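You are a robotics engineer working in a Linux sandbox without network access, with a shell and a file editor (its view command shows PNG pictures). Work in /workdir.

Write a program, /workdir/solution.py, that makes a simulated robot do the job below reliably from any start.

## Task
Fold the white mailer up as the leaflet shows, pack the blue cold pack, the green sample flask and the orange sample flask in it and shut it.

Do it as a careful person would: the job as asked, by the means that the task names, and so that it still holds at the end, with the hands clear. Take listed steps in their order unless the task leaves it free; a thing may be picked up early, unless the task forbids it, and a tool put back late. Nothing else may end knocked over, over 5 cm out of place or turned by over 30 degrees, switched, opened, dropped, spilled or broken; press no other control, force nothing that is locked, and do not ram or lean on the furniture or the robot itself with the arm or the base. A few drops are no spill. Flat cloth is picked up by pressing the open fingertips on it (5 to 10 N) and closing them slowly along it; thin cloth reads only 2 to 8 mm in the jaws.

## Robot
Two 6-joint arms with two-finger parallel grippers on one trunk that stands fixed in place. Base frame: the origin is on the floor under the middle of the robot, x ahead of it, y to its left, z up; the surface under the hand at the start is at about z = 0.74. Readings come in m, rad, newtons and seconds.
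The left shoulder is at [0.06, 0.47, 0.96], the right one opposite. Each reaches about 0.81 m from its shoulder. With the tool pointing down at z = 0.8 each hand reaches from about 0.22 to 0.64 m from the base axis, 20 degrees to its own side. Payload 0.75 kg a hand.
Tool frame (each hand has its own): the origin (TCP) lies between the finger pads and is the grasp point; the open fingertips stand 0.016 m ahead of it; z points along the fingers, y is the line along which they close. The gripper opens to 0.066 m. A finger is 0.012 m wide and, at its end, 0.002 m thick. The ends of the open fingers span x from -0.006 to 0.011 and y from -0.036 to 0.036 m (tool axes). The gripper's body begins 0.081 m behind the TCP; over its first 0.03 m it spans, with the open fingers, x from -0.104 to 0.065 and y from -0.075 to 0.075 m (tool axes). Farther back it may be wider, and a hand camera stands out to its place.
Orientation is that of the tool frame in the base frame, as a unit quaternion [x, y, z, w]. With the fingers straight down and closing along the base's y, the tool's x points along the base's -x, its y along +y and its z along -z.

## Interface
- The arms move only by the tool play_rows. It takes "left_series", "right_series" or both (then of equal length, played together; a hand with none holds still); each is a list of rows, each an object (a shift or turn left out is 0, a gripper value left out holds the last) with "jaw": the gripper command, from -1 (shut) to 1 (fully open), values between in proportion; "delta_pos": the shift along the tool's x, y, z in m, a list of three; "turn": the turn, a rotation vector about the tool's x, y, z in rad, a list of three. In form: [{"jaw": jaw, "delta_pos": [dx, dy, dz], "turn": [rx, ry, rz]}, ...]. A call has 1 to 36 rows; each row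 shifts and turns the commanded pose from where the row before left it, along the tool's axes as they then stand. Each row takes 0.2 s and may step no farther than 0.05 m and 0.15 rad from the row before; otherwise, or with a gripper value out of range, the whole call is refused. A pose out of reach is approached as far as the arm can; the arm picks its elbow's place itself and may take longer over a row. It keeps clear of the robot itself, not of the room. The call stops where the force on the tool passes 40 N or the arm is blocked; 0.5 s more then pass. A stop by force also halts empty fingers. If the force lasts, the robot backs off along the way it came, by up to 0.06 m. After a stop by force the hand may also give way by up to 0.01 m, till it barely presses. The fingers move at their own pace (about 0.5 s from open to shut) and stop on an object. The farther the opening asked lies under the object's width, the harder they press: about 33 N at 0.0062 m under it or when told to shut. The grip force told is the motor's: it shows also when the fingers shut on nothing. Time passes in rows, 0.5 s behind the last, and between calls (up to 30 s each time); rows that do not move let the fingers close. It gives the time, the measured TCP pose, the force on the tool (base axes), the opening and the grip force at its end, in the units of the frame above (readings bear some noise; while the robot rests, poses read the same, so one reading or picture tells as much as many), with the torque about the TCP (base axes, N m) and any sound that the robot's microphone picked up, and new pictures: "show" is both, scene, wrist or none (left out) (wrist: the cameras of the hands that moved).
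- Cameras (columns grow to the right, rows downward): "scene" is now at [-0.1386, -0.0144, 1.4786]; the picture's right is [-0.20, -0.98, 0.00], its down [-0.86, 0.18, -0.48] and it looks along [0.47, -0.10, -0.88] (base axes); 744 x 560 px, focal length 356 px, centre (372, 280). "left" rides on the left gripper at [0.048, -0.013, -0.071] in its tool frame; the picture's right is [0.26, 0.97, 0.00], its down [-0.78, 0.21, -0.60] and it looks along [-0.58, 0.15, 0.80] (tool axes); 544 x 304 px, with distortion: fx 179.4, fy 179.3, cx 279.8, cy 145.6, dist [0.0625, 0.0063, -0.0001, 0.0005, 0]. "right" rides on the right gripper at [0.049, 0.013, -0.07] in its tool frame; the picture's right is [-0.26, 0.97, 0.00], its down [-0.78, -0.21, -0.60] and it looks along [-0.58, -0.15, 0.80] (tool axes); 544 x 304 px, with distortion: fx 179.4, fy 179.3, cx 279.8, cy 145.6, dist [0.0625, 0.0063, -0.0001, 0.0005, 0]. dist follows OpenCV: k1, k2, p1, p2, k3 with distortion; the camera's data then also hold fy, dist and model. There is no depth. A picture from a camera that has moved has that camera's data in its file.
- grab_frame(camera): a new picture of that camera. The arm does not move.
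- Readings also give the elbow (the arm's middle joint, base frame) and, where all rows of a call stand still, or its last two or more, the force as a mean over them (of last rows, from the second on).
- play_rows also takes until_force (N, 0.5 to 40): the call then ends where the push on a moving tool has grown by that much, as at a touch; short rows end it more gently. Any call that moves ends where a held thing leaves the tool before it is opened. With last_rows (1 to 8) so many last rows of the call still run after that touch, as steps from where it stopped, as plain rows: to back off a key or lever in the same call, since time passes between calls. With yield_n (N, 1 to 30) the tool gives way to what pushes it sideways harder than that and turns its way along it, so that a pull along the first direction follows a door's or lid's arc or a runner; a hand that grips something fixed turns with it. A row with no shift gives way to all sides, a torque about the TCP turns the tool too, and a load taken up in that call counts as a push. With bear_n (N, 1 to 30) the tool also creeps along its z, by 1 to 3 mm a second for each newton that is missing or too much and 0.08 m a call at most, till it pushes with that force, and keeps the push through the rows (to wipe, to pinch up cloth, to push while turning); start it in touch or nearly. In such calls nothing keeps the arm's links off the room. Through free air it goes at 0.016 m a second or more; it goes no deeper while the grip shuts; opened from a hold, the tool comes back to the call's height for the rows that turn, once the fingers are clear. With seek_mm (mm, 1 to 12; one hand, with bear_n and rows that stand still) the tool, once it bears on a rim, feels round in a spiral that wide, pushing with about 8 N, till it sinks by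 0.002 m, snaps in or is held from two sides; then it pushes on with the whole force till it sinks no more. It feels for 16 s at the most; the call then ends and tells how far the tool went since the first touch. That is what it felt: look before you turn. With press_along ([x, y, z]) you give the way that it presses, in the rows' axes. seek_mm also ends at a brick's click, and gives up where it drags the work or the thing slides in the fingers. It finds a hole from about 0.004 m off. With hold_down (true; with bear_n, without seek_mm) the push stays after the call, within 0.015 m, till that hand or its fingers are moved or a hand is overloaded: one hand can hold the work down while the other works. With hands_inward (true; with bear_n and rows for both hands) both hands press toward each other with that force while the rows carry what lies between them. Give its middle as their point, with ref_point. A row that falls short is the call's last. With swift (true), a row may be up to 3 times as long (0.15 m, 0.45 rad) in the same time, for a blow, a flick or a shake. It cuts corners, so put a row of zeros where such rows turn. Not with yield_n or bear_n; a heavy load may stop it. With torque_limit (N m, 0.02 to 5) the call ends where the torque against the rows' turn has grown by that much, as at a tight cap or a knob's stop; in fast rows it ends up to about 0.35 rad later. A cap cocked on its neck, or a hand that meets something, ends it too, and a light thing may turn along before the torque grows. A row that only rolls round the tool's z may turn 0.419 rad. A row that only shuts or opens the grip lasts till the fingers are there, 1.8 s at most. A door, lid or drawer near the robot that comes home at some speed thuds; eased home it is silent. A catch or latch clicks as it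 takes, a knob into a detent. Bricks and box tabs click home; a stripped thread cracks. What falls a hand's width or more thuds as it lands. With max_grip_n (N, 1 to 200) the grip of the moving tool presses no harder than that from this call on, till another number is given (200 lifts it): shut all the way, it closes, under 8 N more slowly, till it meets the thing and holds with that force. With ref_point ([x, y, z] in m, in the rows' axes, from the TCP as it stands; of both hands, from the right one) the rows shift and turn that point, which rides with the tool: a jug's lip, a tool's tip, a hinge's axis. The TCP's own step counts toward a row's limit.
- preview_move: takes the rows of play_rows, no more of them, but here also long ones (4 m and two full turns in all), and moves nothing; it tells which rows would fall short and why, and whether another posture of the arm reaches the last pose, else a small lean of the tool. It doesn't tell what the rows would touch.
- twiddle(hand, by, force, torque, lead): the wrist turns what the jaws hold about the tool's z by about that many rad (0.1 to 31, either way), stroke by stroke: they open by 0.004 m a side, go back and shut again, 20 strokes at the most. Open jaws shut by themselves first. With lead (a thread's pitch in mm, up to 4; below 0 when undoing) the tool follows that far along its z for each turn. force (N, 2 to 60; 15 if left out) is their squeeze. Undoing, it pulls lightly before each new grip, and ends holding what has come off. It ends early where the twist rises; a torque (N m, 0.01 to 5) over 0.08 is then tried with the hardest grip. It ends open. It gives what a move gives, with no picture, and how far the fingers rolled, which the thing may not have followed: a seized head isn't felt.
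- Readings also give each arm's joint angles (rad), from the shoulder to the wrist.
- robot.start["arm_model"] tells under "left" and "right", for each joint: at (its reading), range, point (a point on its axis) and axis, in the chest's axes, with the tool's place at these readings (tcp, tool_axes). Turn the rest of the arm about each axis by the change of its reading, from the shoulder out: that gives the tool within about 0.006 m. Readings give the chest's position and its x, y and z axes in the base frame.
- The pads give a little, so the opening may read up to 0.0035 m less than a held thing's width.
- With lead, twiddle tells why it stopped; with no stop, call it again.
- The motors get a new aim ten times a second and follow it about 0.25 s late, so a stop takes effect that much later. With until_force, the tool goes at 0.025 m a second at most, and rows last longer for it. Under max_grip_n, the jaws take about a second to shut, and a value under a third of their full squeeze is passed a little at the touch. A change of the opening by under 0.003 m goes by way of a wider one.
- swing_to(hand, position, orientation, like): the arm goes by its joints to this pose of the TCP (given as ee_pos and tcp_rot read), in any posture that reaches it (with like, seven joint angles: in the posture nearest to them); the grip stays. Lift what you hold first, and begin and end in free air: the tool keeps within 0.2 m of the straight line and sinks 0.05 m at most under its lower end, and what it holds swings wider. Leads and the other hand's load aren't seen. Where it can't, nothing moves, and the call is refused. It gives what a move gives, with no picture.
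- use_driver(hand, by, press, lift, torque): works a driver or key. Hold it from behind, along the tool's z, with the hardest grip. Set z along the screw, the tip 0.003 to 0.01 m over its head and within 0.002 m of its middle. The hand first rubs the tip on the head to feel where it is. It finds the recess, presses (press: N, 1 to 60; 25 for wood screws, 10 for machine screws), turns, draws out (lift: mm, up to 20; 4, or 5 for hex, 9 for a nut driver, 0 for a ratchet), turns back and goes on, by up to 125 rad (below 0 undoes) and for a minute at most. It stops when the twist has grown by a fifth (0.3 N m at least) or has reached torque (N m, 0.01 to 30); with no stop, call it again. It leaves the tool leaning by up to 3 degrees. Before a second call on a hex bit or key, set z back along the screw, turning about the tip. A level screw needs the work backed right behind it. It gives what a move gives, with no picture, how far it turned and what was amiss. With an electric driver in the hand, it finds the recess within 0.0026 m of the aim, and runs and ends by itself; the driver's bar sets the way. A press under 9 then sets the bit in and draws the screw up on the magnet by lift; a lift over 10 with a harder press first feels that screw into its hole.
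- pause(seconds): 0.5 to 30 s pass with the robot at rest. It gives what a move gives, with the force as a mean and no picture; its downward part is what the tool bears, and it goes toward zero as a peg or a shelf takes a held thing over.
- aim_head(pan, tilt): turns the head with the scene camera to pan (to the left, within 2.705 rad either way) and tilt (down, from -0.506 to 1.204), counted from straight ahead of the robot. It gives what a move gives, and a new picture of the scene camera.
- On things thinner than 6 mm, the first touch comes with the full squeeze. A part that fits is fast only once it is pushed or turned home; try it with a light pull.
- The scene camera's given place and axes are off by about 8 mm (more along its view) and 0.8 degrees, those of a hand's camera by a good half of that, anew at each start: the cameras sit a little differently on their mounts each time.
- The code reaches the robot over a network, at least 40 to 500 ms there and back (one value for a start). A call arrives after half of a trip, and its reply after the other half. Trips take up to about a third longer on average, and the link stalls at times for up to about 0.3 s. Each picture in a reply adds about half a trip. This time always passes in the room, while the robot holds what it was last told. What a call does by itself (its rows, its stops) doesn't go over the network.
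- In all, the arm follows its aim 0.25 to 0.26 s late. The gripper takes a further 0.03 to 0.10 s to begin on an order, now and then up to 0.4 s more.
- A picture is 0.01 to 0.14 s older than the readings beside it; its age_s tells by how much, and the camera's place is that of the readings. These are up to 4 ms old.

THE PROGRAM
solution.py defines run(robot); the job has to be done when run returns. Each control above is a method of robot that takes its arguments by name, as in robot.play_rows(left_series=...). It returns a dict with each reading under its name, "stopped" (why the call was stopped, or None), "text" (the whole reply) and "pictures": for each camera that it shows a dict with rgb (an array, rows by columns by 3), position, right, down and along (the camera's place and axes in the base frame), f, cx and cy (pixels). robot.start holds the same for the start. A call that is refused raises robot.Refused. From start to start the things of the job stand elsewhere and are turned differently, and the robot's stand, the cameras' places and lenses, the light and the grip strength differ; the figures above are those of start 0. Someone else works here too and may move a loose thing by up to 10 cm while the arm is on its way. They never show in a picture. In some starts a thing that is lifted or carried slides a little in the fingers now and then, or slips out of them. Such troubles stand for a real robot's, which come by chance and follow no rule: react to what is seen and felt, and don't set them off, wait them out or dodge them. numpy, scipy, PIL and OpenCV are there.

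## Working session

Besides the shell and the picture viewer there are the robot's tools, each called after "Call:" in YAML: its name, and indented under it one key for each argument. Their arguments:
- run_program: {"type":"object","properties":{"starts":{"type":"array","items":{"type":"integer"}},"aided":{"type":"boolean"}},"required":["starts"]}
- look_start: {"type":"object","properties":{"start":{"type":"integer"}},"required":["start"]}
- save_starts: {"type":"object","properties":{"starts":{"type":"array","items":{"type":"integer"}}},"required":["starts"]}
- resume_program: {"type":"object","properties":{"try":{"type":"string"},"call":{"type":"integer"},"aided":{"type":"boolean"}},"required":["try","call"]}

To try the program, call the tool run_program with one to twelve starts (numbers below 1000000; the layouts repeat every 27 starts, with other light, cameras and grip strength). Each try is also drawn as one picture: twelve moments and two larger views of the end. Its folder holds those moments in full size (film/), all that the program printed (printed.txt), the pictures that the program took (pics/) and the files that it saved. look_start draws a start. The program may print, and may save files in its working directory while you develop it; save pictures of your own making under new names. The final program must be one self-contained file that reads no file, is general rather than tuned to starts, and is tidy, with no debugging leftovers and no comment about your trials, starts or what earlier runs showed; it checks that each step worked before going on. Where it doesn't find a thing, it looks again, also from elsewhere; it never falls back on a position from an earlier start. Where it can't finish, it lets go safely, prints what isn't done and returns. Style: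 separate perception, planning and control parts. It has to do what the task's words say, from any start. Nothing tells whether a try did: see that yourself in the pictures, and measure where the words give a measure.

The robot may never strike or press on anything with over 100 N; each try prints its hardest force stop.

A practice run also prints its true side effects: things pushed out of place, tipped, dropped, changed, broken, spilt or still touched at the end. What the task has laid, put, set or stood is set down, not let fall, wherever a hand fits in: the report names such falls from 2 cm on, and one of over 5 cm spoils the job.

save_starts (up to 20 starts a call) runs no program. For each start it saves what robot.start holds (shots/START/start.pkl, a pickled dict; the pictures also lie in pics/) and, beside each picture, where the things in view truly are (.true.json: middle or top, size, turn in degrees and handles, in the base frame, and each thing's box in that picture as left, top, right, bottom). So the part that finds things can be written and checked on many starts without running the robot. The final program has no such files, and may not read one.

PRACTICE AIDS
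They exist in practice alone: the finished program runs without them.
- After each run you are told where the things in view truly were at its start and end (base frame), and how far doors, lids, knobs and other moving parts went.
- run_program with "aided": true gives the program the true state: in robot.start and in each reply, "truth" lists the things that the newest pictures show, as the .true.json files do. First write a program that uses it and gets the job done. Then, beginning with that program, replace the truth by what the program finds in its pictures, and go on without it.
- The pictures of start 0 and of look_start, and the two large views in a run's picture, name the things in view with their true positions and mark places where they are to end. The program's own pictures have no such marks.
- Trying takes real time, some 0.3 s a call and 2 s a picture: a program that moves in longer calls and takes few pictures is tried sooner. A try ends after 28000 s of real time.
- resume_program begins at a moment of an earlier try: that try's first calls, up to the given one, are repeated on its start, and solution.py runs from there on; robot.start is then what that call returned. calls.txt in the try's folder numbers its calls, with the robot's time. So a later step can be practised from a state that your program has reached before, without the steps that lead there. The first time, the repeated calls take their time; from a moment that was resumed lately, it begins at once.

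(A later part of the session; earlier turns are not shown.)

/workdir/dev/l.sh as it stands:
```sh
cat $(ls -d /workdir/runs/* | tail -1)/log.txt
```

```bash
sh /workdir/dev/l.sh
```

```text
#42 ready  pl [ 257.9 -237.9   -6.4] tip [323.2  55.8   4. ] goal [326.5  55.5   8. ] B=-0.1 lid=0.0 flap=0.0 F [-14.  -6.   3.] w66
[334.8 -12.    8. ]
#44 touch  pl [ 256.8 -237.5   -6.6] tip [318.7  50.6  -0. ] goal [314.   50.6   0. ] B=-0.1 lid=0.0 flap=0.0 F [19.  5. -2.] w65
#46 lifted  pl [ 253.3 -237.5   -7.5] tip [310.9  55.7  33.1] goal [309.5  57.5  38. ] B=-0.1 lid=0.0 flap=0.7 F [12.  3. -4.] w66
#48 B  pl [ 252.3 -237.5   -8.2] tip [308.5 -15.2  31.5] goal [309.  -16.6  33.6] B=-0.1 lid=0.0 flap=0.7 F [-9. -2.  2.] w66
#50 15  pl [ 252.3 -237.6   -8.2] tip [302.6  -0.2  62.3] goal [304.4  -0.3  67.2] B=-0.1 lid=0.0 flap=0.7 F [-2. -0. -4.] w66
#52 25  pl [ 252.3 -237.6   -8.2] tip [287.2  -0.  102.9] goal [288.3  -0.  108.4] B=-0.1 lid=0.0 flap=0.7 F [15.  2. -4.] w66
#54 35  pl [ 252.3 -237.6   -8.2] tip [264.1  -0.5 141.3] goal [265.4  -0.  146. ] B=-0.1 lid=0.0 flap=0.7 F [14.  4. -4.] w66
#56 50  pl [ 252.3 -237.6   -8.2] tip [217.8  -0.9 189. ] goal [218.4  -0.  191.5] B=-0.1 lid=0.0 flap=0.7 F [ 5.  1. -3.] w66
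#58 70  pl [ 252.3 -237.6   -8.2] tip [142.8  -0.2 230. ] goal [142.8  -0.  231.7] B=-0.1 lid=0.0 flap=0.7 F [12.  4.  0.] w66
#60 90  pl [ 252.4 -237.8   -8. ] tip [ 58.3  -1.2 242.7] goal [ 58.8  -0.1 244.5] B=-0.1 lid=0.0 flap=None F [ 8.  6. -1.] w66
#62 110  pl [ 252.4 -237.8   -8. ] tip [-23.9  -0.3 229.2] goal [-24.1  -0.  229.8] B=-0.1 lid=0.0 flap=None F [6. 6. 0.] w66
#64 125  pl [ 252.4 -237.8   -8. ] tip [-80.3  -0.1 200.1] goal [-80.4   0.  200.6] B=-0.1 lid=0.0 flap=None F [ 4.  7. -1.] w66
#66 135  pl [ 252.4 -237.8   -8. ] tip [-111.3   -1.   170.9] goal [-112.8   -0.   173.3] B=-0.1 lid=0.0 flap=None F [2. 1. 4.] w66
#68 143  pl [ 252.4 -237.6   -7.9] tip [-132.1   -1.6  144.5] goal [-135.     0.1  147.7] B=-0.1 lid=0.0 flap=None F [2. 2. 3.] w66
#70 rest  pl [ 252.4 -237.4   -7.9] tip [184.8  -1.2 219.1] goal [186.6   0.1 222.3] B=-0.1 lid=0.0 flap=0.7 F [-11.  -4.  -2.] w66
== checkpoint 70 
```

```bash
cd /workdir; ls; ls runs | tail -5; wc -l src/*.py dev/*.py; cat src/0_head.py src/1_model.py
```

```text
dev
pics
runs
shots
solution.py
src
start0
tmp
027_start13
028_start13
029_start13
030_start13
031_start13
   80 src/0_head.py
   37 src/1_model.py
  205 src/2_percept.py
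   76 src/3_kin.py
  175 src/4_ctrl.py
   16 src/5_plan.py
   36 src/6_job.py
   27 dev/dry.py
   55 dev/exp_lib.py
   52 dev/fingfit.py
   47 dev/flatfit.py
  101 dev/harness.py
   23 dev/kin.py
   17 dev/lib0.py
   19 dev/mont.py
  966 total
"""Fold the white mailer, pack the cold pack and both flasks into it, and shut it.

Parts: geometry, the mailer's model, perception, kinematics, control, planning, and the job.
Lengths are metres and angles of creases and turns are degrees. Poses are 4 x 4 matrices.
The mailer's own frame lies on the table under the middle of its floor: u points to the
lid, v to the left and w up.
"""
import cv2
import numpy as np
from scipy import ndimage, optimize
from scipy.spatial.transform import Rotation

TABLE = 0.74
HANDS = ("left", "right")
MM = 0.001


class Trouble(Exception):
    """A step of the job that could not be done."""


# ----------------------------------------------------------------------------------------
# Geometry
# ----------------------------------------------------------------------------------------

X, Y, Z = np.eye(3)


def unit(v):
    v = np.asarray(v, float)
    return v / np.linalg.norm(v, axis=-1, keepdims=True)


def from_rotvec(v):
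    return cv2.Rodrigues(np.asarray(v, float))[0]


def to_rotvec(matrix):
    return Rotation.from_matrix(matrix).as_rotvec()


def turn(axis, degrees):
    return from_rotvec(np.asarray(axis, float) * np.radians(degrees))


def frame(position=(0, 0, 0), rotation=np.eye(3)):
    pose = np.eye(4)
    pose[:3, :3], pose[:3, 3] = rotation, position
    return pose


def inverse(pose):
    return frame(-pose[:3, :3].T @ pose[:3, 3], pose[:3, :3].T)


def carry(pose, points):
    return np.asarray(points, float) @ pose[:3, :3].T + pose[:3, 3]


def shifted(pose, by):
    return frame(pose[:3, 3] + by, pose[:3, :3])


def nudged(pose, step):
    """The pose shifted by step[:3] and turned about its own origin by step[3:]."""
    return frame(pose[:3, 3] + step[:3], from_rotvec(step[3:]) @ pose[:3, :3])


def gap(start, end):
    """The step that nudges start to end."""
    return np.r_[end[:3, 3] - start[:3, 3], to_rotvec(end[:3, :3] @ start[:3, :3].T)]


def on_table(place):
    """The pose of a place (x, y, yaw) on the table."""
    return frame([place[0], place[1], TABLE], turn(Z, place[2]))


def wrap(degrees, period=360):
    return (degrees + period / 2) % period - period / 2


# ----------------------------------------------------------------------------------------
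# The mailer's model
# ----------------------------------------------------------------------------------------

CARD = 3 * MM

# The left half of the flat blank's outline as (u, v) in mm; None marks a slit between panels.
HALF_OUTLINE = [
    (316.5, 0), (316.5, 58), (314, 68), (308, 74), (299, 76.5), (249, 77.5), (249, 82), (241, 82),
    (220, 146.5), (185, 146.5), (172, 141), (160, 132), (150, 121), (143, 110), (138, 97), (136, 82), None,
    (131, 90), (131, 121), (117, 144.5), (66, 144.5), None,
    (60, 150), (60, 168), (56.5, 170), (56, 175), (53, 248.5),
    (-53, 248.5), (-56, 175), (-56.5, 170), (-60, 168), (-60, 150), None,
    (-66, 144.5), (-117, 144.5), (-131, 121), (-131, 90), (-134, 90), (-134, 15)]


def flat_polygon():
    half = np.array([corner for corner in HALF_OUTLINE if corner]) * MM
    return np.vstack([half, half[::-1] * [1, -1]])


def flat_edges(spacing=4):
    """Points along the flat blank's upper rim, with the rim's outward normals."""
    points, normals = [], []
    for start, end in zip(HALF_OUTLINE, HALF_OUTLINE[1:]):
        if start is None or end is None or np.hypot(*np.subtract(end, start)) < 6:
            continue
        along = np.subtract(end, start)
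        count = int(max(1, np.hypot(*along) // spacing))
        for share in (np.arange(count) + 0.5) / count:
            u, v = start + share * along
            for side in (1, -1):
                points.append([u * MM, side * v * MM, CARD - 0.2 * MM])
                normals.append(unit([along[1], -side * along[0], 0]))
    return np.array(points), np.array(normals)
```

```bash
cd /workdir; cat src/2_percept.py src/3_kin.py
```

```text
# ----------------------------------------------------------------------------------------
# Perception
# ----------------------------------------------------------------------------------------

def told_pose(picture):
    axes = np.stack([picture["right"], picture["down"], picture["along"]], 1)
    return frame(picture["position"], Rotation.from_matrix(axes).as_matrix())


class View:
    """A picture together with the pose of the camera that took it."""

    def __init__(self, picture, pose):
        self.picture, self.pose = picture, pose
        self.rgb = picture["rgb"].astype(np.float32)
        self.pale = cv2.GaussianBlur(self.rgb.min(2), (0, 0), 0.7)

    def project(self, points, pose=None):
        picture = self.picture
        seen = carry(inverse(self.pose if pose is None else pose), points)
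        depth = np.maximum(seen[..., 2], 1e-3)
        x, y = seen[..., 0] / depth, seen[..., 1] / depth
        k1, k2, p1, p2 = picture.get("dist", np.zeros(5))[:4]
        r2 = np.minimum(x * x + y * y, 9)
        gain = 1 + k1 * r2 + k2 * r2 * r2
        column = x * gain + 2 * p1 * x * y + p2 * (r2 + 2 * x * x)
        row = y * gain + p1 * (r2 + 2 * y * y) + 2 * p2 * x * y
        return np.stack([picture["cx"] + picture["f"] * column - 0.5,
                         picture["cy"] + picture.get("fy", picture["f"]) * row - 0.5], -1)

    def from_above(self, xs, ys, height):
        """The picture laid on a level plane, with rows along xs and columns along ys."""
        grid = np.stack(np.meshgrid(xs, ys, [height], indexing="ij"), -1)[:, :, 0]
        pixels = self.project(grid).astype(np.float32)
        return cv2.remap(self.rgb, pixels[..., 0], pixels[..., 1], cv2.INTER_LINEAR)


def sample(image, pixels):
    return ndimage.map_coordinates(image, [pixels[..., 1], pixels[..., 0]], order=1, cval=np.nan)


def best_offsets(strength, offsets, reach):
    """Per row of edge strengths, the offset of the best edge near the middle and its strength."""
    best = np.clip(np.argmax(strength * np.exp(-0.5 * (offsets / reach) ** 2), 1), 1, len(offsets) - 2)
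    before, at, after = (strength[np.arange(len(best)), best + i] for i in (-1, 0, 1))
    bend = before - 2 * at + after
    fine = np.clip(0.5 * (before - after) / np.where(bend < 0, bend, -np.inf), -1, 1)
    return offsets[best] + fine * (offsets[1] - offsets[0]), at


def fit_edges(project, state, spread, measure, reaches):
    """Fit a state so that the points project(state) fall on edges, in searches that narrow.

    measure(state, reach) gives the edges' pixels, their normals and which of them were found.
    Returns the state, what the edges tell about it (an inverse covariance) and how many fit.
    """
    prior, start = np.diag(1 / np.square(spread)), state
    for reach in reaches:
        edges, normals, found = measure(state, reach)
        scale = max(0.5, reach / 5)
        for _ in range(3):
            pixels = project(state)
            miss = ((edges - pixels) * normals).sum(1)
            slopes = np.stack([((project(state + step) - pixels) * normals).sum(1) / step.sum()
                               for step in np.diag(spread) * 1e-3], 1)
            weight = found / (scale ** 2 + miss ** 2) / 4
            knowledge = slopes.T @ (weight[:, None] * slopes)
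            state = state + np.linalg.solve(knowledge + prior, slopes.T @ (weight * miss) - prior @ (state - start))
    return state, knowledge, int((found & (abs(miss) < 1)).sum())


def image_normals(view, points, tangents, outward, pose=None):
    """The pixels of points on edges, and the edges' normals in the picture on the outward side."""
    pixels = view.project(points, pose)
    along = unit(view.project(points + MM * tangents, pose) - pixels + 1e-9)
    normals = np.stack([along[:, 1], -along[:, 0]], 1)
    side = ((view.project(points + MM * outward, pose) - pixels) * normals).sum(1)
    return pixels, normals * np.where(side < 0, -1, 1)[:, None]


# The corners of a finger in the tool's frame, with y counted from its pad.
FINGER_OUTLINE = [((0.0174, 0.0205, -0.025), (0.0088, 0.0024, 0.017), 14, X),
                  ((0.0088, 0.0001, 0.017), (-0.0009, 0.0001, 0.0169), 6, Z),
                  ((-0.0009, 0.0001, 0.0169), (-0.0194, 0.0052, -0.035), 14, -X)]
OPENING = 0.066


def find_mount(picture, told):
    """A hand camera's true pose in the tool's frame, from where it sees the open fingers."""
    points, tangents, signs = [], [], []
    for side in (1, -1):
        for start, end, count, _ in FINGER_OUTLINE:
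            start, end = (np.add(corner, OPENING / 2 * Y) * [1, side, 1] for corner in (start, end))
            shares = np.linspace(0.08, 0.94, count) if count > 6 else np.linspace(0.2, 0.8, count)
            points += [start + share * (end - start) for share in shares]
            tangents += [unit(end - start)] * count
            signs += [side] * count
    points, tangents, signs = np.array(points), np.array(tangents), np.array(signs)
    view = View(picture, told)

    def outline(step):
        pixels = view.project(points, nudged(told, step))
        along = unit(view.project(points + MM * tangents, nudged(told, step)) - pixels)
        return pixels, np.stack([-along[:, 1], along[:, 0]], 1) * signs[:, None]

    def measure(step, reach):
        pixels, normals = outline(step)
        offsets = np.arange(-reach - 1, reach + 1.1, 0.5)
        line = sample(sharp, pixels[:, None] + offsets[:, None] * normals[:, None])
        offset, strength = best_offsets(np.nan_to_num(line[:, 4:] - line[:, :-4]), offsets[2:-2], np.inf)
        return pixels + offset[:, None] * normals, normals, strength > 15

    sharp = cv2.GaussianBlur(view.rgb[..., 1], (0, 0), 0.7)
    soft = np.log(cv2.GaussianBlur(view.rgb[..., 1], (0, 0), 1.5) + 15)
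    steps = np.arange(-0.016, 0.0161, 0.0016)
    shifts = np.stack(np.meshgrid(steps, steps, steps), -1).reshape(-1, 3)
    pixels, normals = view.project(points - shifts[:, None]), outline(np.zeros(6))[1]
    contrast = np.nan_to_num(sample(soft, pixels + 3 * normals) - sample(soft, pixels - 3 * normals))
    score = np.minimum(contrast, 0.5).mean(1) - np.square(shifts / 0.087).sum(1)
    step = np.r_[shifts[np.argmax(score)], 0, 0, 0]
    step = fit_edges(lambda step: view.project(points, nudged(told, step)), step,
                     [0.01] * 3 + [0.01] * 3, measure, (6, 4, 3, 2))[0]
    return nudged(told, step)


def spot_blank(view):
    """The flat blank's rough place (x, y, yaw) and how well it matches, from a view of the table."""
    cell = 4 * MM
    xs, ys = np.arange(-0.2, 0.9, cell), np.arange(-0.8, 0.6, cell)
    top = view.from_above(xs, ys, TABLE + CARD)
    pale, bright = top.min(2), top.max(2)
    work = np.ix_((xs > 0.22) & (xs < 0.64), abs(ys + 0.15) < 0.4)
    white = np.percentile(pale[work], 90)
    card = (pale > 0.68 * white) & (pale > 0.75 * bright)
    evidence = np.where(card, 1, np.where(bright > 0.4 * white, -1, 0)).astype(np.float32)
    half, best = 88, (-np.inf, None)
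    for yaw in range(-60, 61, 3):
        corners = flat_polygon() @ turn(Z, yaw)[:2, :2].T / cell + half
        inside = cv2.fillPoly(np.zeros((2 * half + 1,) * 2, np.float32), [np.int32(corners[:, ::-1].round())], 1)
        pattern = 2 * inside - cv2.dilate(inside, np.ones((13, 13)))
        score = cv2.matchTemplate(evidence, pattern, cv2.TM_CCORR) / abs(pattern).sum()
        row, column = np.unravel_index(score.argmax(), score.shape)
        if score[row, column] > best[0]:
            best = score[row, column], np.array([xs[row + half], ys[column + half], yaw])
    return best[1], best[0]


def sight_on_blank(view, place, reaches):
    """The camera's pose as the flat blank's outline shows it: pose, inverse covariance, edge count."""
    points, outward = flat_edges()
    points, outward = carry(on_table(place), points), outward @ turn(Z, place[2]).T
    white, bright = np.percentile(view.pale, 97), view.rgb.max(2)

    def measure(step, reach):
        pixels, normals = image_normals(view, points, np.cross(outward, Z), outward, nudged(view.pose, step))
        offsets = np.arange(-reach - 3, reach + 3.1, 0.5)
        lines = pixels[:, None] + offsets[:, None] * normals[:, None]
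        pale = sample(view.pale, lines)
        card_on_table = (pale[:, :-12] > 0.55 * white) & (sample(bright, lines)[:, 12:] > 0.36 * white)
        drop = np.nan_to_num((pale[:, 4:-8] - pale[:, 8:-4]) * card_on_table)
        offset, strength = best_offsets(drop, offsets[6:-6], reach)
        return pixels + offset[:, None] * normals, normals, strength > 0.1 * white

    step, knowledge, count = fit_edges(lambda step: view.project(points, nudged(view.pose, step)), np.zeros(6),
                                       [0.008] * 3 + [0.05] * 3, measure, reaches)
    return nudged(view.pose, step), knowledge, count


class Survey:
    """Finds both arms' errors, the scene camera's pose and the blank's place from sights on the blank."""

    def __init__(self, chains, mounts, scene_pose, place):
        self.chains, self.mounts, self.told_scene, self.first_place = chains, mounts, scene_pose, place
        self.place, self.scene_pose, self.sights = place, scene_pose, []
        arm = Chain.ERROR_SPREAD
        self.spread = np.r_[0.05, 0.05, 10, [0.008] * 3, [0.014] * 3, arm, arm]
        self.state = np.zeros(len(self.spread))

    def add(self, camera, q, pose, knowledge):
        """Take in a camera's pose that was sighted with the blank at its present estimate."""
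        play = np.zeros(6) if camera == "scene" else np.square([0.9 * MM] * 3 + [0.004] * 3)
        covariance = np.linalg.inv(knowledge + np.eye(6)) + np.diag(play)
        weights = np.linalg.cholesky(np.linalg.inv(covariance)).T
        self.sights.append((camera, q, inverse(on_table(self.place)) @ pose, weights))
        self.state = optimize.least_squares(self.misses, self.state, loss="soft_l1", f_scale=2).x
        self.place, self.scene_pose, errors = self._unpack(self.state)
        for hand in HANDS:
            self.chains[hand].error = errors[hand]

    def _unpack(self, state):
        values = state * self.spread
        errors = dict(zip(HANDS, np.split(values[9:], 2)))
        return self.first_place + values[:3], nudged(self.told_scene, values[3:9]), errors

    def misses(self, state):
        place, scene_pose, errors = self._unpack(state)
        misses = [state]
        for camera, q, relative, weights in self.sights:
            pose = scene_pose
            if camera != "scene":
                pose = self.chains[camera].true_pose(q, errors[camera]) @ self.mounts[camera]
            misses.append(weights @ gap(on_table(place) @ relative, pose))
        return np.concatenate(misses)


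# ----------------------------------------------------------------------------------------
# Kinematics
# ----------------------------------------------------------------------------------------

class Chain:
    """One arm's joints, and how far its hand truly lies from where the motors read it."""

    JOINTS = [0, 1, 3, 4, 5, 6]
    # Spread of the errors: joint zeros, shoulder shift, tool shift and tool turn.
    ERROR_SPREAD = np.r_[0.03, 0.01, 0.01, 0.05, 0.035, 0.04, [0.003] * 3, [0.0012] * 3, 0.004, 0.004, 0.01]

    def __init__(self, start, hand):
        model, chest = start["arm_model"][hand], np.array(start["chest position"])
        self.zero = np.array(model["at"])[self.JOINTS]
        self.limits = np.array(model["range"])[self.JOINTS]
        self.points = np.array(model["point"])[self.JOINTS] + chest
        self.axes = unit(np.array(model["axis"])[self.JOINTS])
        axes = Rotation.from_matrix(np.array(model["tool_axes"]).T).as_matrix()
        self.tool = frame(model["tcp"] + chest, axes)
        self.shoulder = self.points[1]
        self.error = np.zeros(len(self.ERROR_SPREAD))

    def links(self, q):
        """The read pose of the tool at joint angles q, its Jacobian and the joints' places."""
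        rotation, shift = np.eye(3), np.zeros(3)
        axes, points = np.empty((6, 3)), np.empty((6, 3))
        for i in range(6):
            axes[i], points[i] = rotation @ self.axes[i], rotation @ self.points[i] + shift
            rotation = rotation @ from_rotvec(self.axes[i] * (q[i] - self.zero[i]))
            shift = points[i] - rotation @ self.points[i]
        pose = frame(shift, rotation) @ self.tool
        return pose, np.vstack([np.cross(axes, pose[:3, 3] - points).T, axes.T]), points

    def read_pose(self, q):
        return self.links(q)[0]

    def true_pose(self, q, error=None):
        error = self.error if error is None else error
        return shifted(self.read_pose(q + error[:6]), error[6:9]) @ frame(error[9:12], from_rotvec(error[12:]))

    def _solve(self, pose, q, offset):
        weights = np.array([1, 1, 1, 0.2, 0.2, 0.2])
        for _ in range(40):
            now, jacobian, _ = self.links(q + offset)
            miss = gap(now, pose) * weights
            if np.linalg.norm(miss) < 5e-5:
                break
            jacobian = jacobian * weights[:, None]
            step = jacobian.T @ np.linalg.solve(jacobian @ jacobian.T + 2e-5 * np.eye(6), miss)
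            q = np.clip(q + step * min(1, 0.4 / abs(step).max()), self.limits[:, 0], self.limits[:, 1])
        return q, np.linalg.norm(miss)

    def read_joints(self, pose, near):
        """The joint angles at which the motors read this pose."""
        return self._solve(pose, near, 0)[0]

    def joints(self, pose, near):
        """The joint angles that truly put the tool at this pose, and by how much they miss it."""
        error = self.error
        flange = shifted(pose @ inverse(frame(error[9:12], from_rotvec(error[12:]))), -error[6:9])
        return self._solve(flange, near, error[:6])

    def posture(self, pose):
        """The joint angles for a pose with the elbow up and the wrist bent down, or None."""
        reach = pose[:3, 3] - 0.2 * pose[:3, 2] - self.shoulder
        heading = np.arctan2(reach[1], reach[0])
        guess = np.array([heading * self.axes[0][2], 0.4, 1.3, 0, 1.4, 0])
        rest = self.read_pose(guess)[:3, :3]
        roll = rest.T @ pose[:3, :3]
        sense = self.axes[5] @ self.tool[:3, 2]
        guess[5] = np.clip(sense * np.arctan2(roll[1, 0] - roll[0, 1], roll[0, 0] + roll[1, 1]), -2.9, 2.9)
        q, miss = self.joints(pose, guess)
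        roomy = min((q - self.limits[:, 0]).min(), (self.limits[:, 1] - q).min()) > 0.08
        return q if miss < 0.001 and roomy and q[2] > 0.25 and q[4] > 0.15 else None
```

```bash
cd /workdir; cat src/4_ctrl.py src/5_plan.py src/6_job.py; cat dev/harness.py dev/mk.sh dev/l.sh
```

```text
# ----------------------------------------------------------------------------------------
# Control
# ----------------------------------------------------------------------------------------

ROW_TIME = 0.2
ROW_SHIFT, ROW_TURN, ROWS_PER_CALL = 0.042, 0.135, 36
DOWN = np.diag([-1.0, 1.0, -1.0])
TIP = np.array([0.004, 0, 0.017])


def hand_pose(position, heading=0, lean=0, toward=0, point=TIP):
    """The tool's pose with its point at a position.

    The hand's camera looks along the bearing heading and the jaws close across it; the
    fingers lean from straight down toward the bearing toward.
    """
    rotation = turn(turn(Z, toward) @ -Y, lean) @ turn(Z, heading) @ DOWN
    return frame(position - rotation @ point, rotation)


def jaw_for(width):
    return float(np.clip(2 * width / OPENING - 1, -1, 1))


class Arm:
    """One arm: where it is, where it is meant to go, and the rows queued for it.

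    The joints are soft and have friction. So the motors are aimed ahead of the goal: by the
    friction's dead band in the direction of travel, and by the give that yields a wanted push.
    """

    STIFFNESS = np.array([43, 265, 227, 10.4, 37, 10.4])
    DEAD_BAND = np.array([5, 10, 6, 2, 2, 4]) * 1e-3

    def __init__(self, hand, start):
        self.hand, self.chain = hand, Chain(start, hand)
        self.take(start)
        self.rows = []
        self.resync()

    def take(self, reply):
        rotation = Rotation.from_quat(reply[self.hand + "_tcp_rot"]).as_matrix()
        self.read = frame(reply[self.hand + "_ee_pos"], rotation)
        self.q = self.chain.read_joints(self.read, np.array(reply[self.hand + "_joint angles"])[Chain.JOINTS])
        self.force = np.array(reply[self.hand + "_ft_force"])
        self.width = reply[self.hand + "_grip_width"]

    def resync(self):
        """Take the place where the arm has got to as its goal and as the motors' aim."""
        self.aim_q = self.goal_q = self.loaded_q = self.q
        self.lead, self.push = np.zeros(6), np.zeros(3)

    @property
    def pose(self):
        return self.chain.true_pose(self.q)

    @property
    def tip(self):
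        return carry(self.pose, TIP)

    @property
    def goal(self):
        return self.chain.true_pose(self.goal_q)

    def _step(self, q, jaw=None):
        """Queue one step of the goal; it takes more than one row only where one is too short."""
        self.goal_q = q
        pose, jacobian, _ = self.chain.links(q)
        wrench = np.r_[self.push, np.cross(pose[:3, :3] @ TIP, self.push)]
        before, self.loaded_q = self.loaded_q, q + jacobian.T @ wrench / self.STIFFNESS
        self.lead = np.clip(self.lead + 3 * (self.loaded_q - before), -self.DEAD_BAND, self.DEAD_BAND)
        start, end = self.aim_q, self.loaded_q + self.lead
        step = gap(self.chain.read_pose(start), self.chain.read_pose(end))
        count = int(max(np.linalg.norm(step[:3]) / 0.048, np.linalg.norm(step[3:]) / 0.146)) + 1
        for share in np.arange(1, count + 1) / count:
            before, self.aim_q = self.aim_q, start + share * (end - start)
            step = inverse(self.chain.read_pose(before)) @ self.chain.read_pose(self.aim_q)
            row = {"delta_pos": step[:3, 3].tolist(), "turn": to_rotvec(step[:3, :3]).tolist()}
            self.rows.append(row if jaw is None else {**row, "jaw": jaw})

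    def line(self, pose, speed=0.15, jaw=None, push=None, rows=1):
        """Queue a straight move of the tool, along which its push changes to the given force."""
        start, first_push = self.goal, self.push
        step = gap(start, pose)
        count = int(np.ceil(max(np.linalg.norm(step[:3]) / (speed * ROW_TIME), np.linalg.norm(step[3:]) / ROW_TURN, rows)))
        for share in np.arange(1, count + 1) / count:
            q, miss = self.chain.joints(nudged(start, share * step), self.goal_q)
            if miss > 0.003:
                raise Trouble(f"the {self.hand} hand cannot reach {pose[:3, 3].round(3)}")
            if push is not None:
                self.push = first_push + share * (push - first_push)
            self._step(q, jaw)
        return self

    def shift(self, by, **how):
        return self.line(shifted(self.goal, by), **how)

    def swing(self, pose, jaw=None):
        """Queue a move by the joints, through free air."""
        end = self.chain.posture(pose)
        if end is None:
            raise Trouble(f"the {self.hand} hand cannot reach {pose[:3, 3].round(3)}")
        path = np.linspace(self.goal_q, end, 25)
        poses = [self.chain.read_pose(q) for q in path]
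        steps = np.array([gap(a, b) for a, b in zip(poses, poses[1:])])
        rows = np.maximum(np.linalg.norm(steps[:, :3], axis=1) / ROW_SHIFT, np.linalg.norm(steps[:, 3:], axis=1) / ROW_TURN)
        rows = np.r_[0, np.cumsum(rows + 1e-6)]
        for at in np.linspace(0, rows[-1], int(rows[-1]) + 2)[1:]:
            self._step(np.array([np.interp(at, rows, joint) for joint in path.T]), jaw)
        return self

    def wait(self, rows=1, jaw=None):
        self.rows += [{} if jaw is None else {"jaw": jaw}] * rows
        return self

    def learn(self, share):
        """Put a share of what the last free move fell short by down to the motors' aim."""
        self.aim_q = self.aim_q - share * (self.goal_q - self.q)
        self.loaded_q = self.q

    def miss(self):
        return np.linalg.norm(self.tip - carry(self.goal, TIP))


class Rig:
    """Both arms and the cameras."""

    def __init__(self, robot):
        self.robot, self.reply = robot, robot.start
        self.arms = {hand: Arm(hand, robot.start) for hand in HANDS}
        pictures = robot.start["pictures"]
        self.mounts = {hand: find_mount(pictures[hand], inverse(arm.read) @ told_pose(pictures[hand]))
                       for hand, arm in self.arms.items()}
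        self.scene_pose = told_pose(pictures["scene"])

    def take(self, reply):
        self.reply = reply
        for arm in self.arms.values():
            arm.take(reply)

    def play(self, **options):
        """Play the queued rows of both arms. Returns why they were stopped, or None."""
        moving = [arm for arm in self.arms.values() if arm.rows]
        count = max(len(arm.rows) for arm in moving)
        series = {arm.hand + "_series": arm.rows + [{}] * (count - len(arm.rows)) for arm in moving}
        for arm in moving:
            arm.rows = []
        for first in range(0, count, ROWS_PER_CALL):
            part = {name: rows[first:first + ROWS_PER_CALL] for name, rows in series.items()}
            self.take(self.robot.play_rows(**part, **options))
            if self.reply["stopped"]:
                for arm in moving:
                    arm.resync()
                break
        return self.reply["stopped"]

    def move(self, within=None):
        """Play rows that lead through free air; within is how close the fingertips have to come."""
        moving = [arm for arm in self.arms.values() if arm.rows]
        for _ in range(4):
            if self.play():
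                raise Trouble(f"a hand was stopped on its way: {self.reply['stopped']}")
            off = [arm for arm in moving if within and arm.miss() > within]
            for arm in moving:
                arm.learn(0.9 if arm in off else 0.3)
            if not off:
                return
            moving = [arm.shift(np.zeros(3)) for arm in off]
        self.play()

    def view(self, camera):
        pose = self.scene_pose if camera == "scene" else self.arms[camera].pose @ self.mounts[camera]
        return View(self.robot.grab_frame(camera=camera)["pictures"][camera], pose)


# ----------------------------------------------------------------------------------------
# Planning
# ----------------------------------------------------------------------------------------

REST = {"left": hand_pose([0.32, 0.20, 0.96], -30), "right": hand_pose([0.36, -0.45, 0.95], 10)}

# Poses from which the hands' cameras see the flat blank in widely different postures.
SURVEY_POSES = {
    "left": [hand_pose([0.33, -0.13, 0.86], 0, 40, -30), hand_pose([0.33, -0.02, 0.84], -20, 30, -100),
             hand_pose([0.38, 0.00, 0.87], -90), hand_pose([0.41, 0.03, 0.87], 180, 35, -20),
             hand_pose([0.50, -0.04, 0.85], 180, 30, -80)],
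    "right": [hand_pose([0.42, -0.28, 0.85], -130, 35, 60), hand_pose([0.41, -0.38, 0.86], 20, 20, 80),
              hand_pose([0.32, -0.12, 0.86], 50, 10, -100), hand_pose([0.40, -0.36, 0.84], 110, 15, -60),
              hand_pose([0.50, -0.20, 0.86], 170, 5, 30)]}


# ----------------------------------------------------------------------------------------
# The job
# ----------------------------------------------------------------------------------------

class Job:
    def __init__(self, robot):
        self.rig = Rig(robot)
        self.left, self.right = (self.rig.arms[hand] for hand in HANDS)
        self.place = None

    def rest(self, *arms):
        for arm in arms:
            arm.swing(REST[arm.hand])
        self.rig.move()

    def survey(self):
        """Find the flat blank, and true up the arms and the scene camera against it."""
        rig = self.rig
        self.rest(self.left, self.right)
        view = rig.view("scene")
        place, match = spot_blank(view)
        survey = Survey({hand: arm.chain for hand, arm in rig.arms.items()}, rig.mounts, view.pose, place)
        survey.add("scene", None, *sight_on_blank(view, place, (6, 4, 3, 2, 2))[:2])
        for arm in (self.left, self.right):
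            for pose in SURVEY_POSES[arm.hand]:
                arm.swing(pose).wait()
                rig.move()
                pose, knowledge, count = sight_on_blank(rig.view(arm.hand), survey.place, (25, 25, 16, 16, 10, 6, 4, 3, 3))
                print(arm.hand, count, gap(arm.pose @ rig.mounts[arm.hand], pose) * [1e3, 1e3, 1e3, 57, 57, 57])
                if count > 70:
                    survey.add(arm.hand, arm.q, pose, knowledge)
            self.rest(arm)
        self.place, rig.scene_pose = survey.place, survey.scene_pose
        print(survey.place*[1e3,1e3,1], survey.misses(survey.state)[39:].reshape(-1,6), [a.chain.error*1e3 for a in rig.arms.values()])


# ------------------------------------------------------------------ dev harness
import sys, os, pickle, time
np.set_printoptions(precision=1, suppress=True, linewidth=220)
SHORT={'front wall':'F','back wall':'B','left front ear':'LFe','right front ear':'RFe','left back ear':'LBe','right back ear':'RBe','left outer wall':'Lo','left wall top':'Lt','left inner wall':'Li','right outer wall':'Ro','right wall top':'Rt','right inner wall':'Ri','lid':'lid','left lid wing':'Lw','right lid wing':'Rw','tuck flap':'flap'}
def tstr(r):
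    T={t['name']:t for t in r.get('truth',[])}; s=''
    if 'white mailer' in T: m=T['white mailer']; s=f"base {m['centre']} yaw {wrap(m['yaw']+90):.0f} tilt {m['tilt']} |"
    for k,v in SHORT.items():
        t=T.get('white mailer '+k)
        if t and abs(t['now'])>=0.5: s+=f" {v}={t['now']:.0f}"
    return s
PIV={'left outer wall':(0,93),'right outer wall':(0,-93),'back wall':(59,0),'front wall':(-59,0)}
def tplace(r):
    T={t['name']:t for t in r.get('truth',[])}; m=T['white mailer']; A=[(0,0)]; B=[m['centre'][:2]]
    for k,v in PIV.items():
        if 'white mailer '+k in T: A.append(v); B.append(T['white mailer '+k]['pivot'][:2])
    A=np.array(A)*MM; B=np.array(B); a=A-A.mean(0); b=B-B.mean(0)
    yaw=np.degrees(np.arctan2((a[:,0]*b[:,1]-a[:,1]*b[:,0]).sum(),(a*b).sum())) if len(A)>2 else wrap(m['yaw']+90)
    return np.r_[B.mean(0)-turn(Z,yaw)[:2,:2]@A.mean(0),yaw]
class Proxy:
    def __init__(s,robot,n=0): s._r=robot; s.start=robot.start; s.Refused=robot.Refused; s.n=n; s.job=None; s.last=robot.start; s.shots=[]; s.quiet=False
    def __getattr__(s,name):
        f=getattr(s._r,name)
        def call(**k):
            r=f(**k); s.n+=1; s.last=r
            if name=='preview_move': return r
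            o=f"#{s.n} t{r.get('time_s',0):.0f} {name[:4]}"
            if s.job and name=='play_rows':
                for h,a in s.job.rig.arms.items():
                    if h+'_series' in k:
                        a.take(r); e=gap(a.goal,a.pose)
                        o+=f" {h[0].upper()}{len(k[h+'_series'])} tip {(a.tip-[0,0,TABLE])*1e3} err {(a.tip-carry(a.goal,TIP))*1e3} {np.degrees(np.linalg.norm(e[3:])):.1f}d F {a.force.round()} w {a.width*1e3:.1f}"+(f" je {((a.q-a.goal_q)*1e3).round().astype(int)} lag {((a.aim_q-a.q)*1e3).round().astype(int)}" if getattr(s,'jv',0) else '')
            if r.get('pictures'):
                o+=' '+','.join(r['pictures'])+' '+tstr(r)
                if s.job:
                    for a in s.job.rig.arms.values():
                        if 'time_s' in r: a.take(r)
                    rig=s.job.rig
                    for c,p in r['pictures'].items():
                        rec=dict(n=s.n,cam=c,pic=p,pose=rig.scene_pose if c=='scene' else rig.arms[c].pose@rig.mounts[c],truth=r.get('truth'),arms={h:(a.pose,a.width,a.q) for h,a in rig.arms.items()},gauge=getattr(s.job,'gauge',None))
                        pickle.dump(rec,open(f'shot{s.n:03d}_{c}.pkl','wb'))
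            if not s.quiet: print(o,r.get('stopped') or '',*[l for l in r['text'].split('\n') if any(w in l for w in ('sound','short','click','heard','thud'))],flush=True)
            return r
        return call
def begin(robot,ck=None):
    sys.stdout=open('log.txt','w')
    px=Proxy(robot)
    if ck is None: job=Job(px)
    else:
        d=pickle.load(open(ck,'rb')); px.n=d['n']; job=Job.__new__(Job); job.__dict__.update(d['job'])
        rig=job.rig=Rig.__new__(Rig); rig.__dict__.update(d['rig']); rig.robot=px; rig.arms={}
        for h in HANDS:
            a=rig.arms[h]=Arm.__new__(Arm); a.__dict__.update(d['arms'][h]); a.chain=Chain.__new__(Chain); a.chain.__dict__.update(d['chains'][h])
        for a in rig.arms.values():
            if not hasattr(a,'lead'): a.lead=np.zeros(6); a.push=np.zeros(3); a.loaded_q=a.goal_q
        job.left,job.right=rig.arms['left'],rig.arms['right']; 'time_s' in robot.start and rig.take(robot.start)
    px.job=job; return job
def checkpoint(job,tag=''):
    rig=job.rig; n=rig.robot.n; plain=lambda o,*no:{k:v for k,v in o.__dict__.items() if k not in no}
    pickle.dump(dict(n=n,job=plain(job,'rig','left','right'),rig=plain(rig,'robot','arms','reply'),arms={h:plain(a,'chain') for h,a in rig.arms.items()},chains={h:plain(a.chain) for h,a in rig.arms.items()}),open(f'ck{n}.pkl','wb'))
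    print('== checkpoint',n,tag,flush=True)
def peek(job,cam='scene'):
    """picture + truth; sets job.place from the truth"""
    v=job.rig.view(cam); r=job.rig.robot.last
    if any(t['name']=='white mailer' for t in r.get('truth',[])):
        if getattr(job,'gauge',None) is None: job.gauge=on_table(job.place)@inverse(on_table(tplace(r)))
        T=job.gauge@on_table(tplace(r)); job.place=np.r_[T[:2,3],np.degrees(np.arctan2(T[1,0],T[0,0]))]
    return v
def B(job,u,v,w=0): return carry(on_table(job.place),np.array([u,v,w])*MM)
def HP(job,u,v,w,heading=0,lean=0,toward=0,point=TIP): return hand_pose(B(job,u,v,w),heading+job.place[2],lean,toward+job.place[2],point)
O=np.zeros(3)
def truetip(job,a):
    v=peek(job,a.hand); P,k,n=sight_on_blank(v,job.place,(10,6,4,3,3)); T=P@inverse(job.rig.mounts[a.hand])
    print('   seen tips',carry(inverse(on_table(job.place))@T,[TIP+Y*a.width/2,TIP-Y*a.width/2]).ravel()*1e3,'model',carry(inverse(on_table(job.place))@a.pose,[TIP+Y*a.width/2,TIP-Y*a.width/2]).ravel()*1e3,n)
def pol(t,r,h=59,s=1,off=0):
    """(u,w) of a point r from a hinge at u=s*h, folded by t, off mm outside the card's middle"""
    c,n=np.cos(np.radians(t)),np.sin(np.radians(t)); return s*(h+r*c+off*n),1.5+r*n-off*c
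def ang(job):
    T={t['name']:t for t in job.rig.robot.last.get('truth',[])}
    return {v:T['white mailer '+k]['now'] for k,v in SHORT.items() if 'white mailer '+k in T}
def sync(job):
    r=job.rig.robot.last
    if any(t['name']=='white mailer' for t in r.get('truth',[])):
        T=job.gauge@on_table(tplace(r)); job.place=np.r_[T[:2,3],np.degrees(np.arctan2(T[1,0],T[0,0]))]
def inb(job,p): return carry(inverse(on_table(job.place)),p)*1e3
def chain(h,ls,angs):
    a=np.radians(np.cumsum(angs)); return np.array([h+np.dot(ls,np.cos(a)),1.5+np.dot(ls,np.sin(a))])
def pad(arm,side): return TIP+side*Y*arm.width/2
def reporter(job,arm,keys,other=None):
    rig=job.rig; rig.robot.quiet=True
    def rep(tag='',pt=TIP,cam='scene',play=True,a=arm,keys=keys,**opt):
        s=play and rig.play(**opt); F=a.force; t=rig.reply.get('text',''); peek(job,cam); A=ang(job)
        print(f'#{rig.robot.n}',tag,s or '','pl',job.place*[1e3,1e3,1],'tip',inb(job,carry(a.pose,pt)),'goal',inb(job,carry(a.goal,pt)),' '.join(f'{k}={A.get(k)}' for k in keys),'F',F.round(),f'w{a.width*1e3:.0f}',*[l for l in t.split('\n') if any(w in l for w in ('sound','short','click','heard','thud'))],flush=True)
        assert not s
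    return rep
def rolled(job,u,v,w,heading,lu,lv,point=TIP):
    """fingers lean by lu toward -u, then by lv toward +v"""
    Rm=turn(Z,job.place[2])@turn(X,lv)@turn(Y,lu)@turn(Z,heading)@DOWN
    return frame(B(job,u,v,w)-Rm@point,Rm)
cat src/[0-9]_*.py dev/harness.py - > solution.py
[ "$1" = n ] || python3 dev/dry.py
cat $(ls -d /workdir/runs/* | tail -1)/log.txt
```

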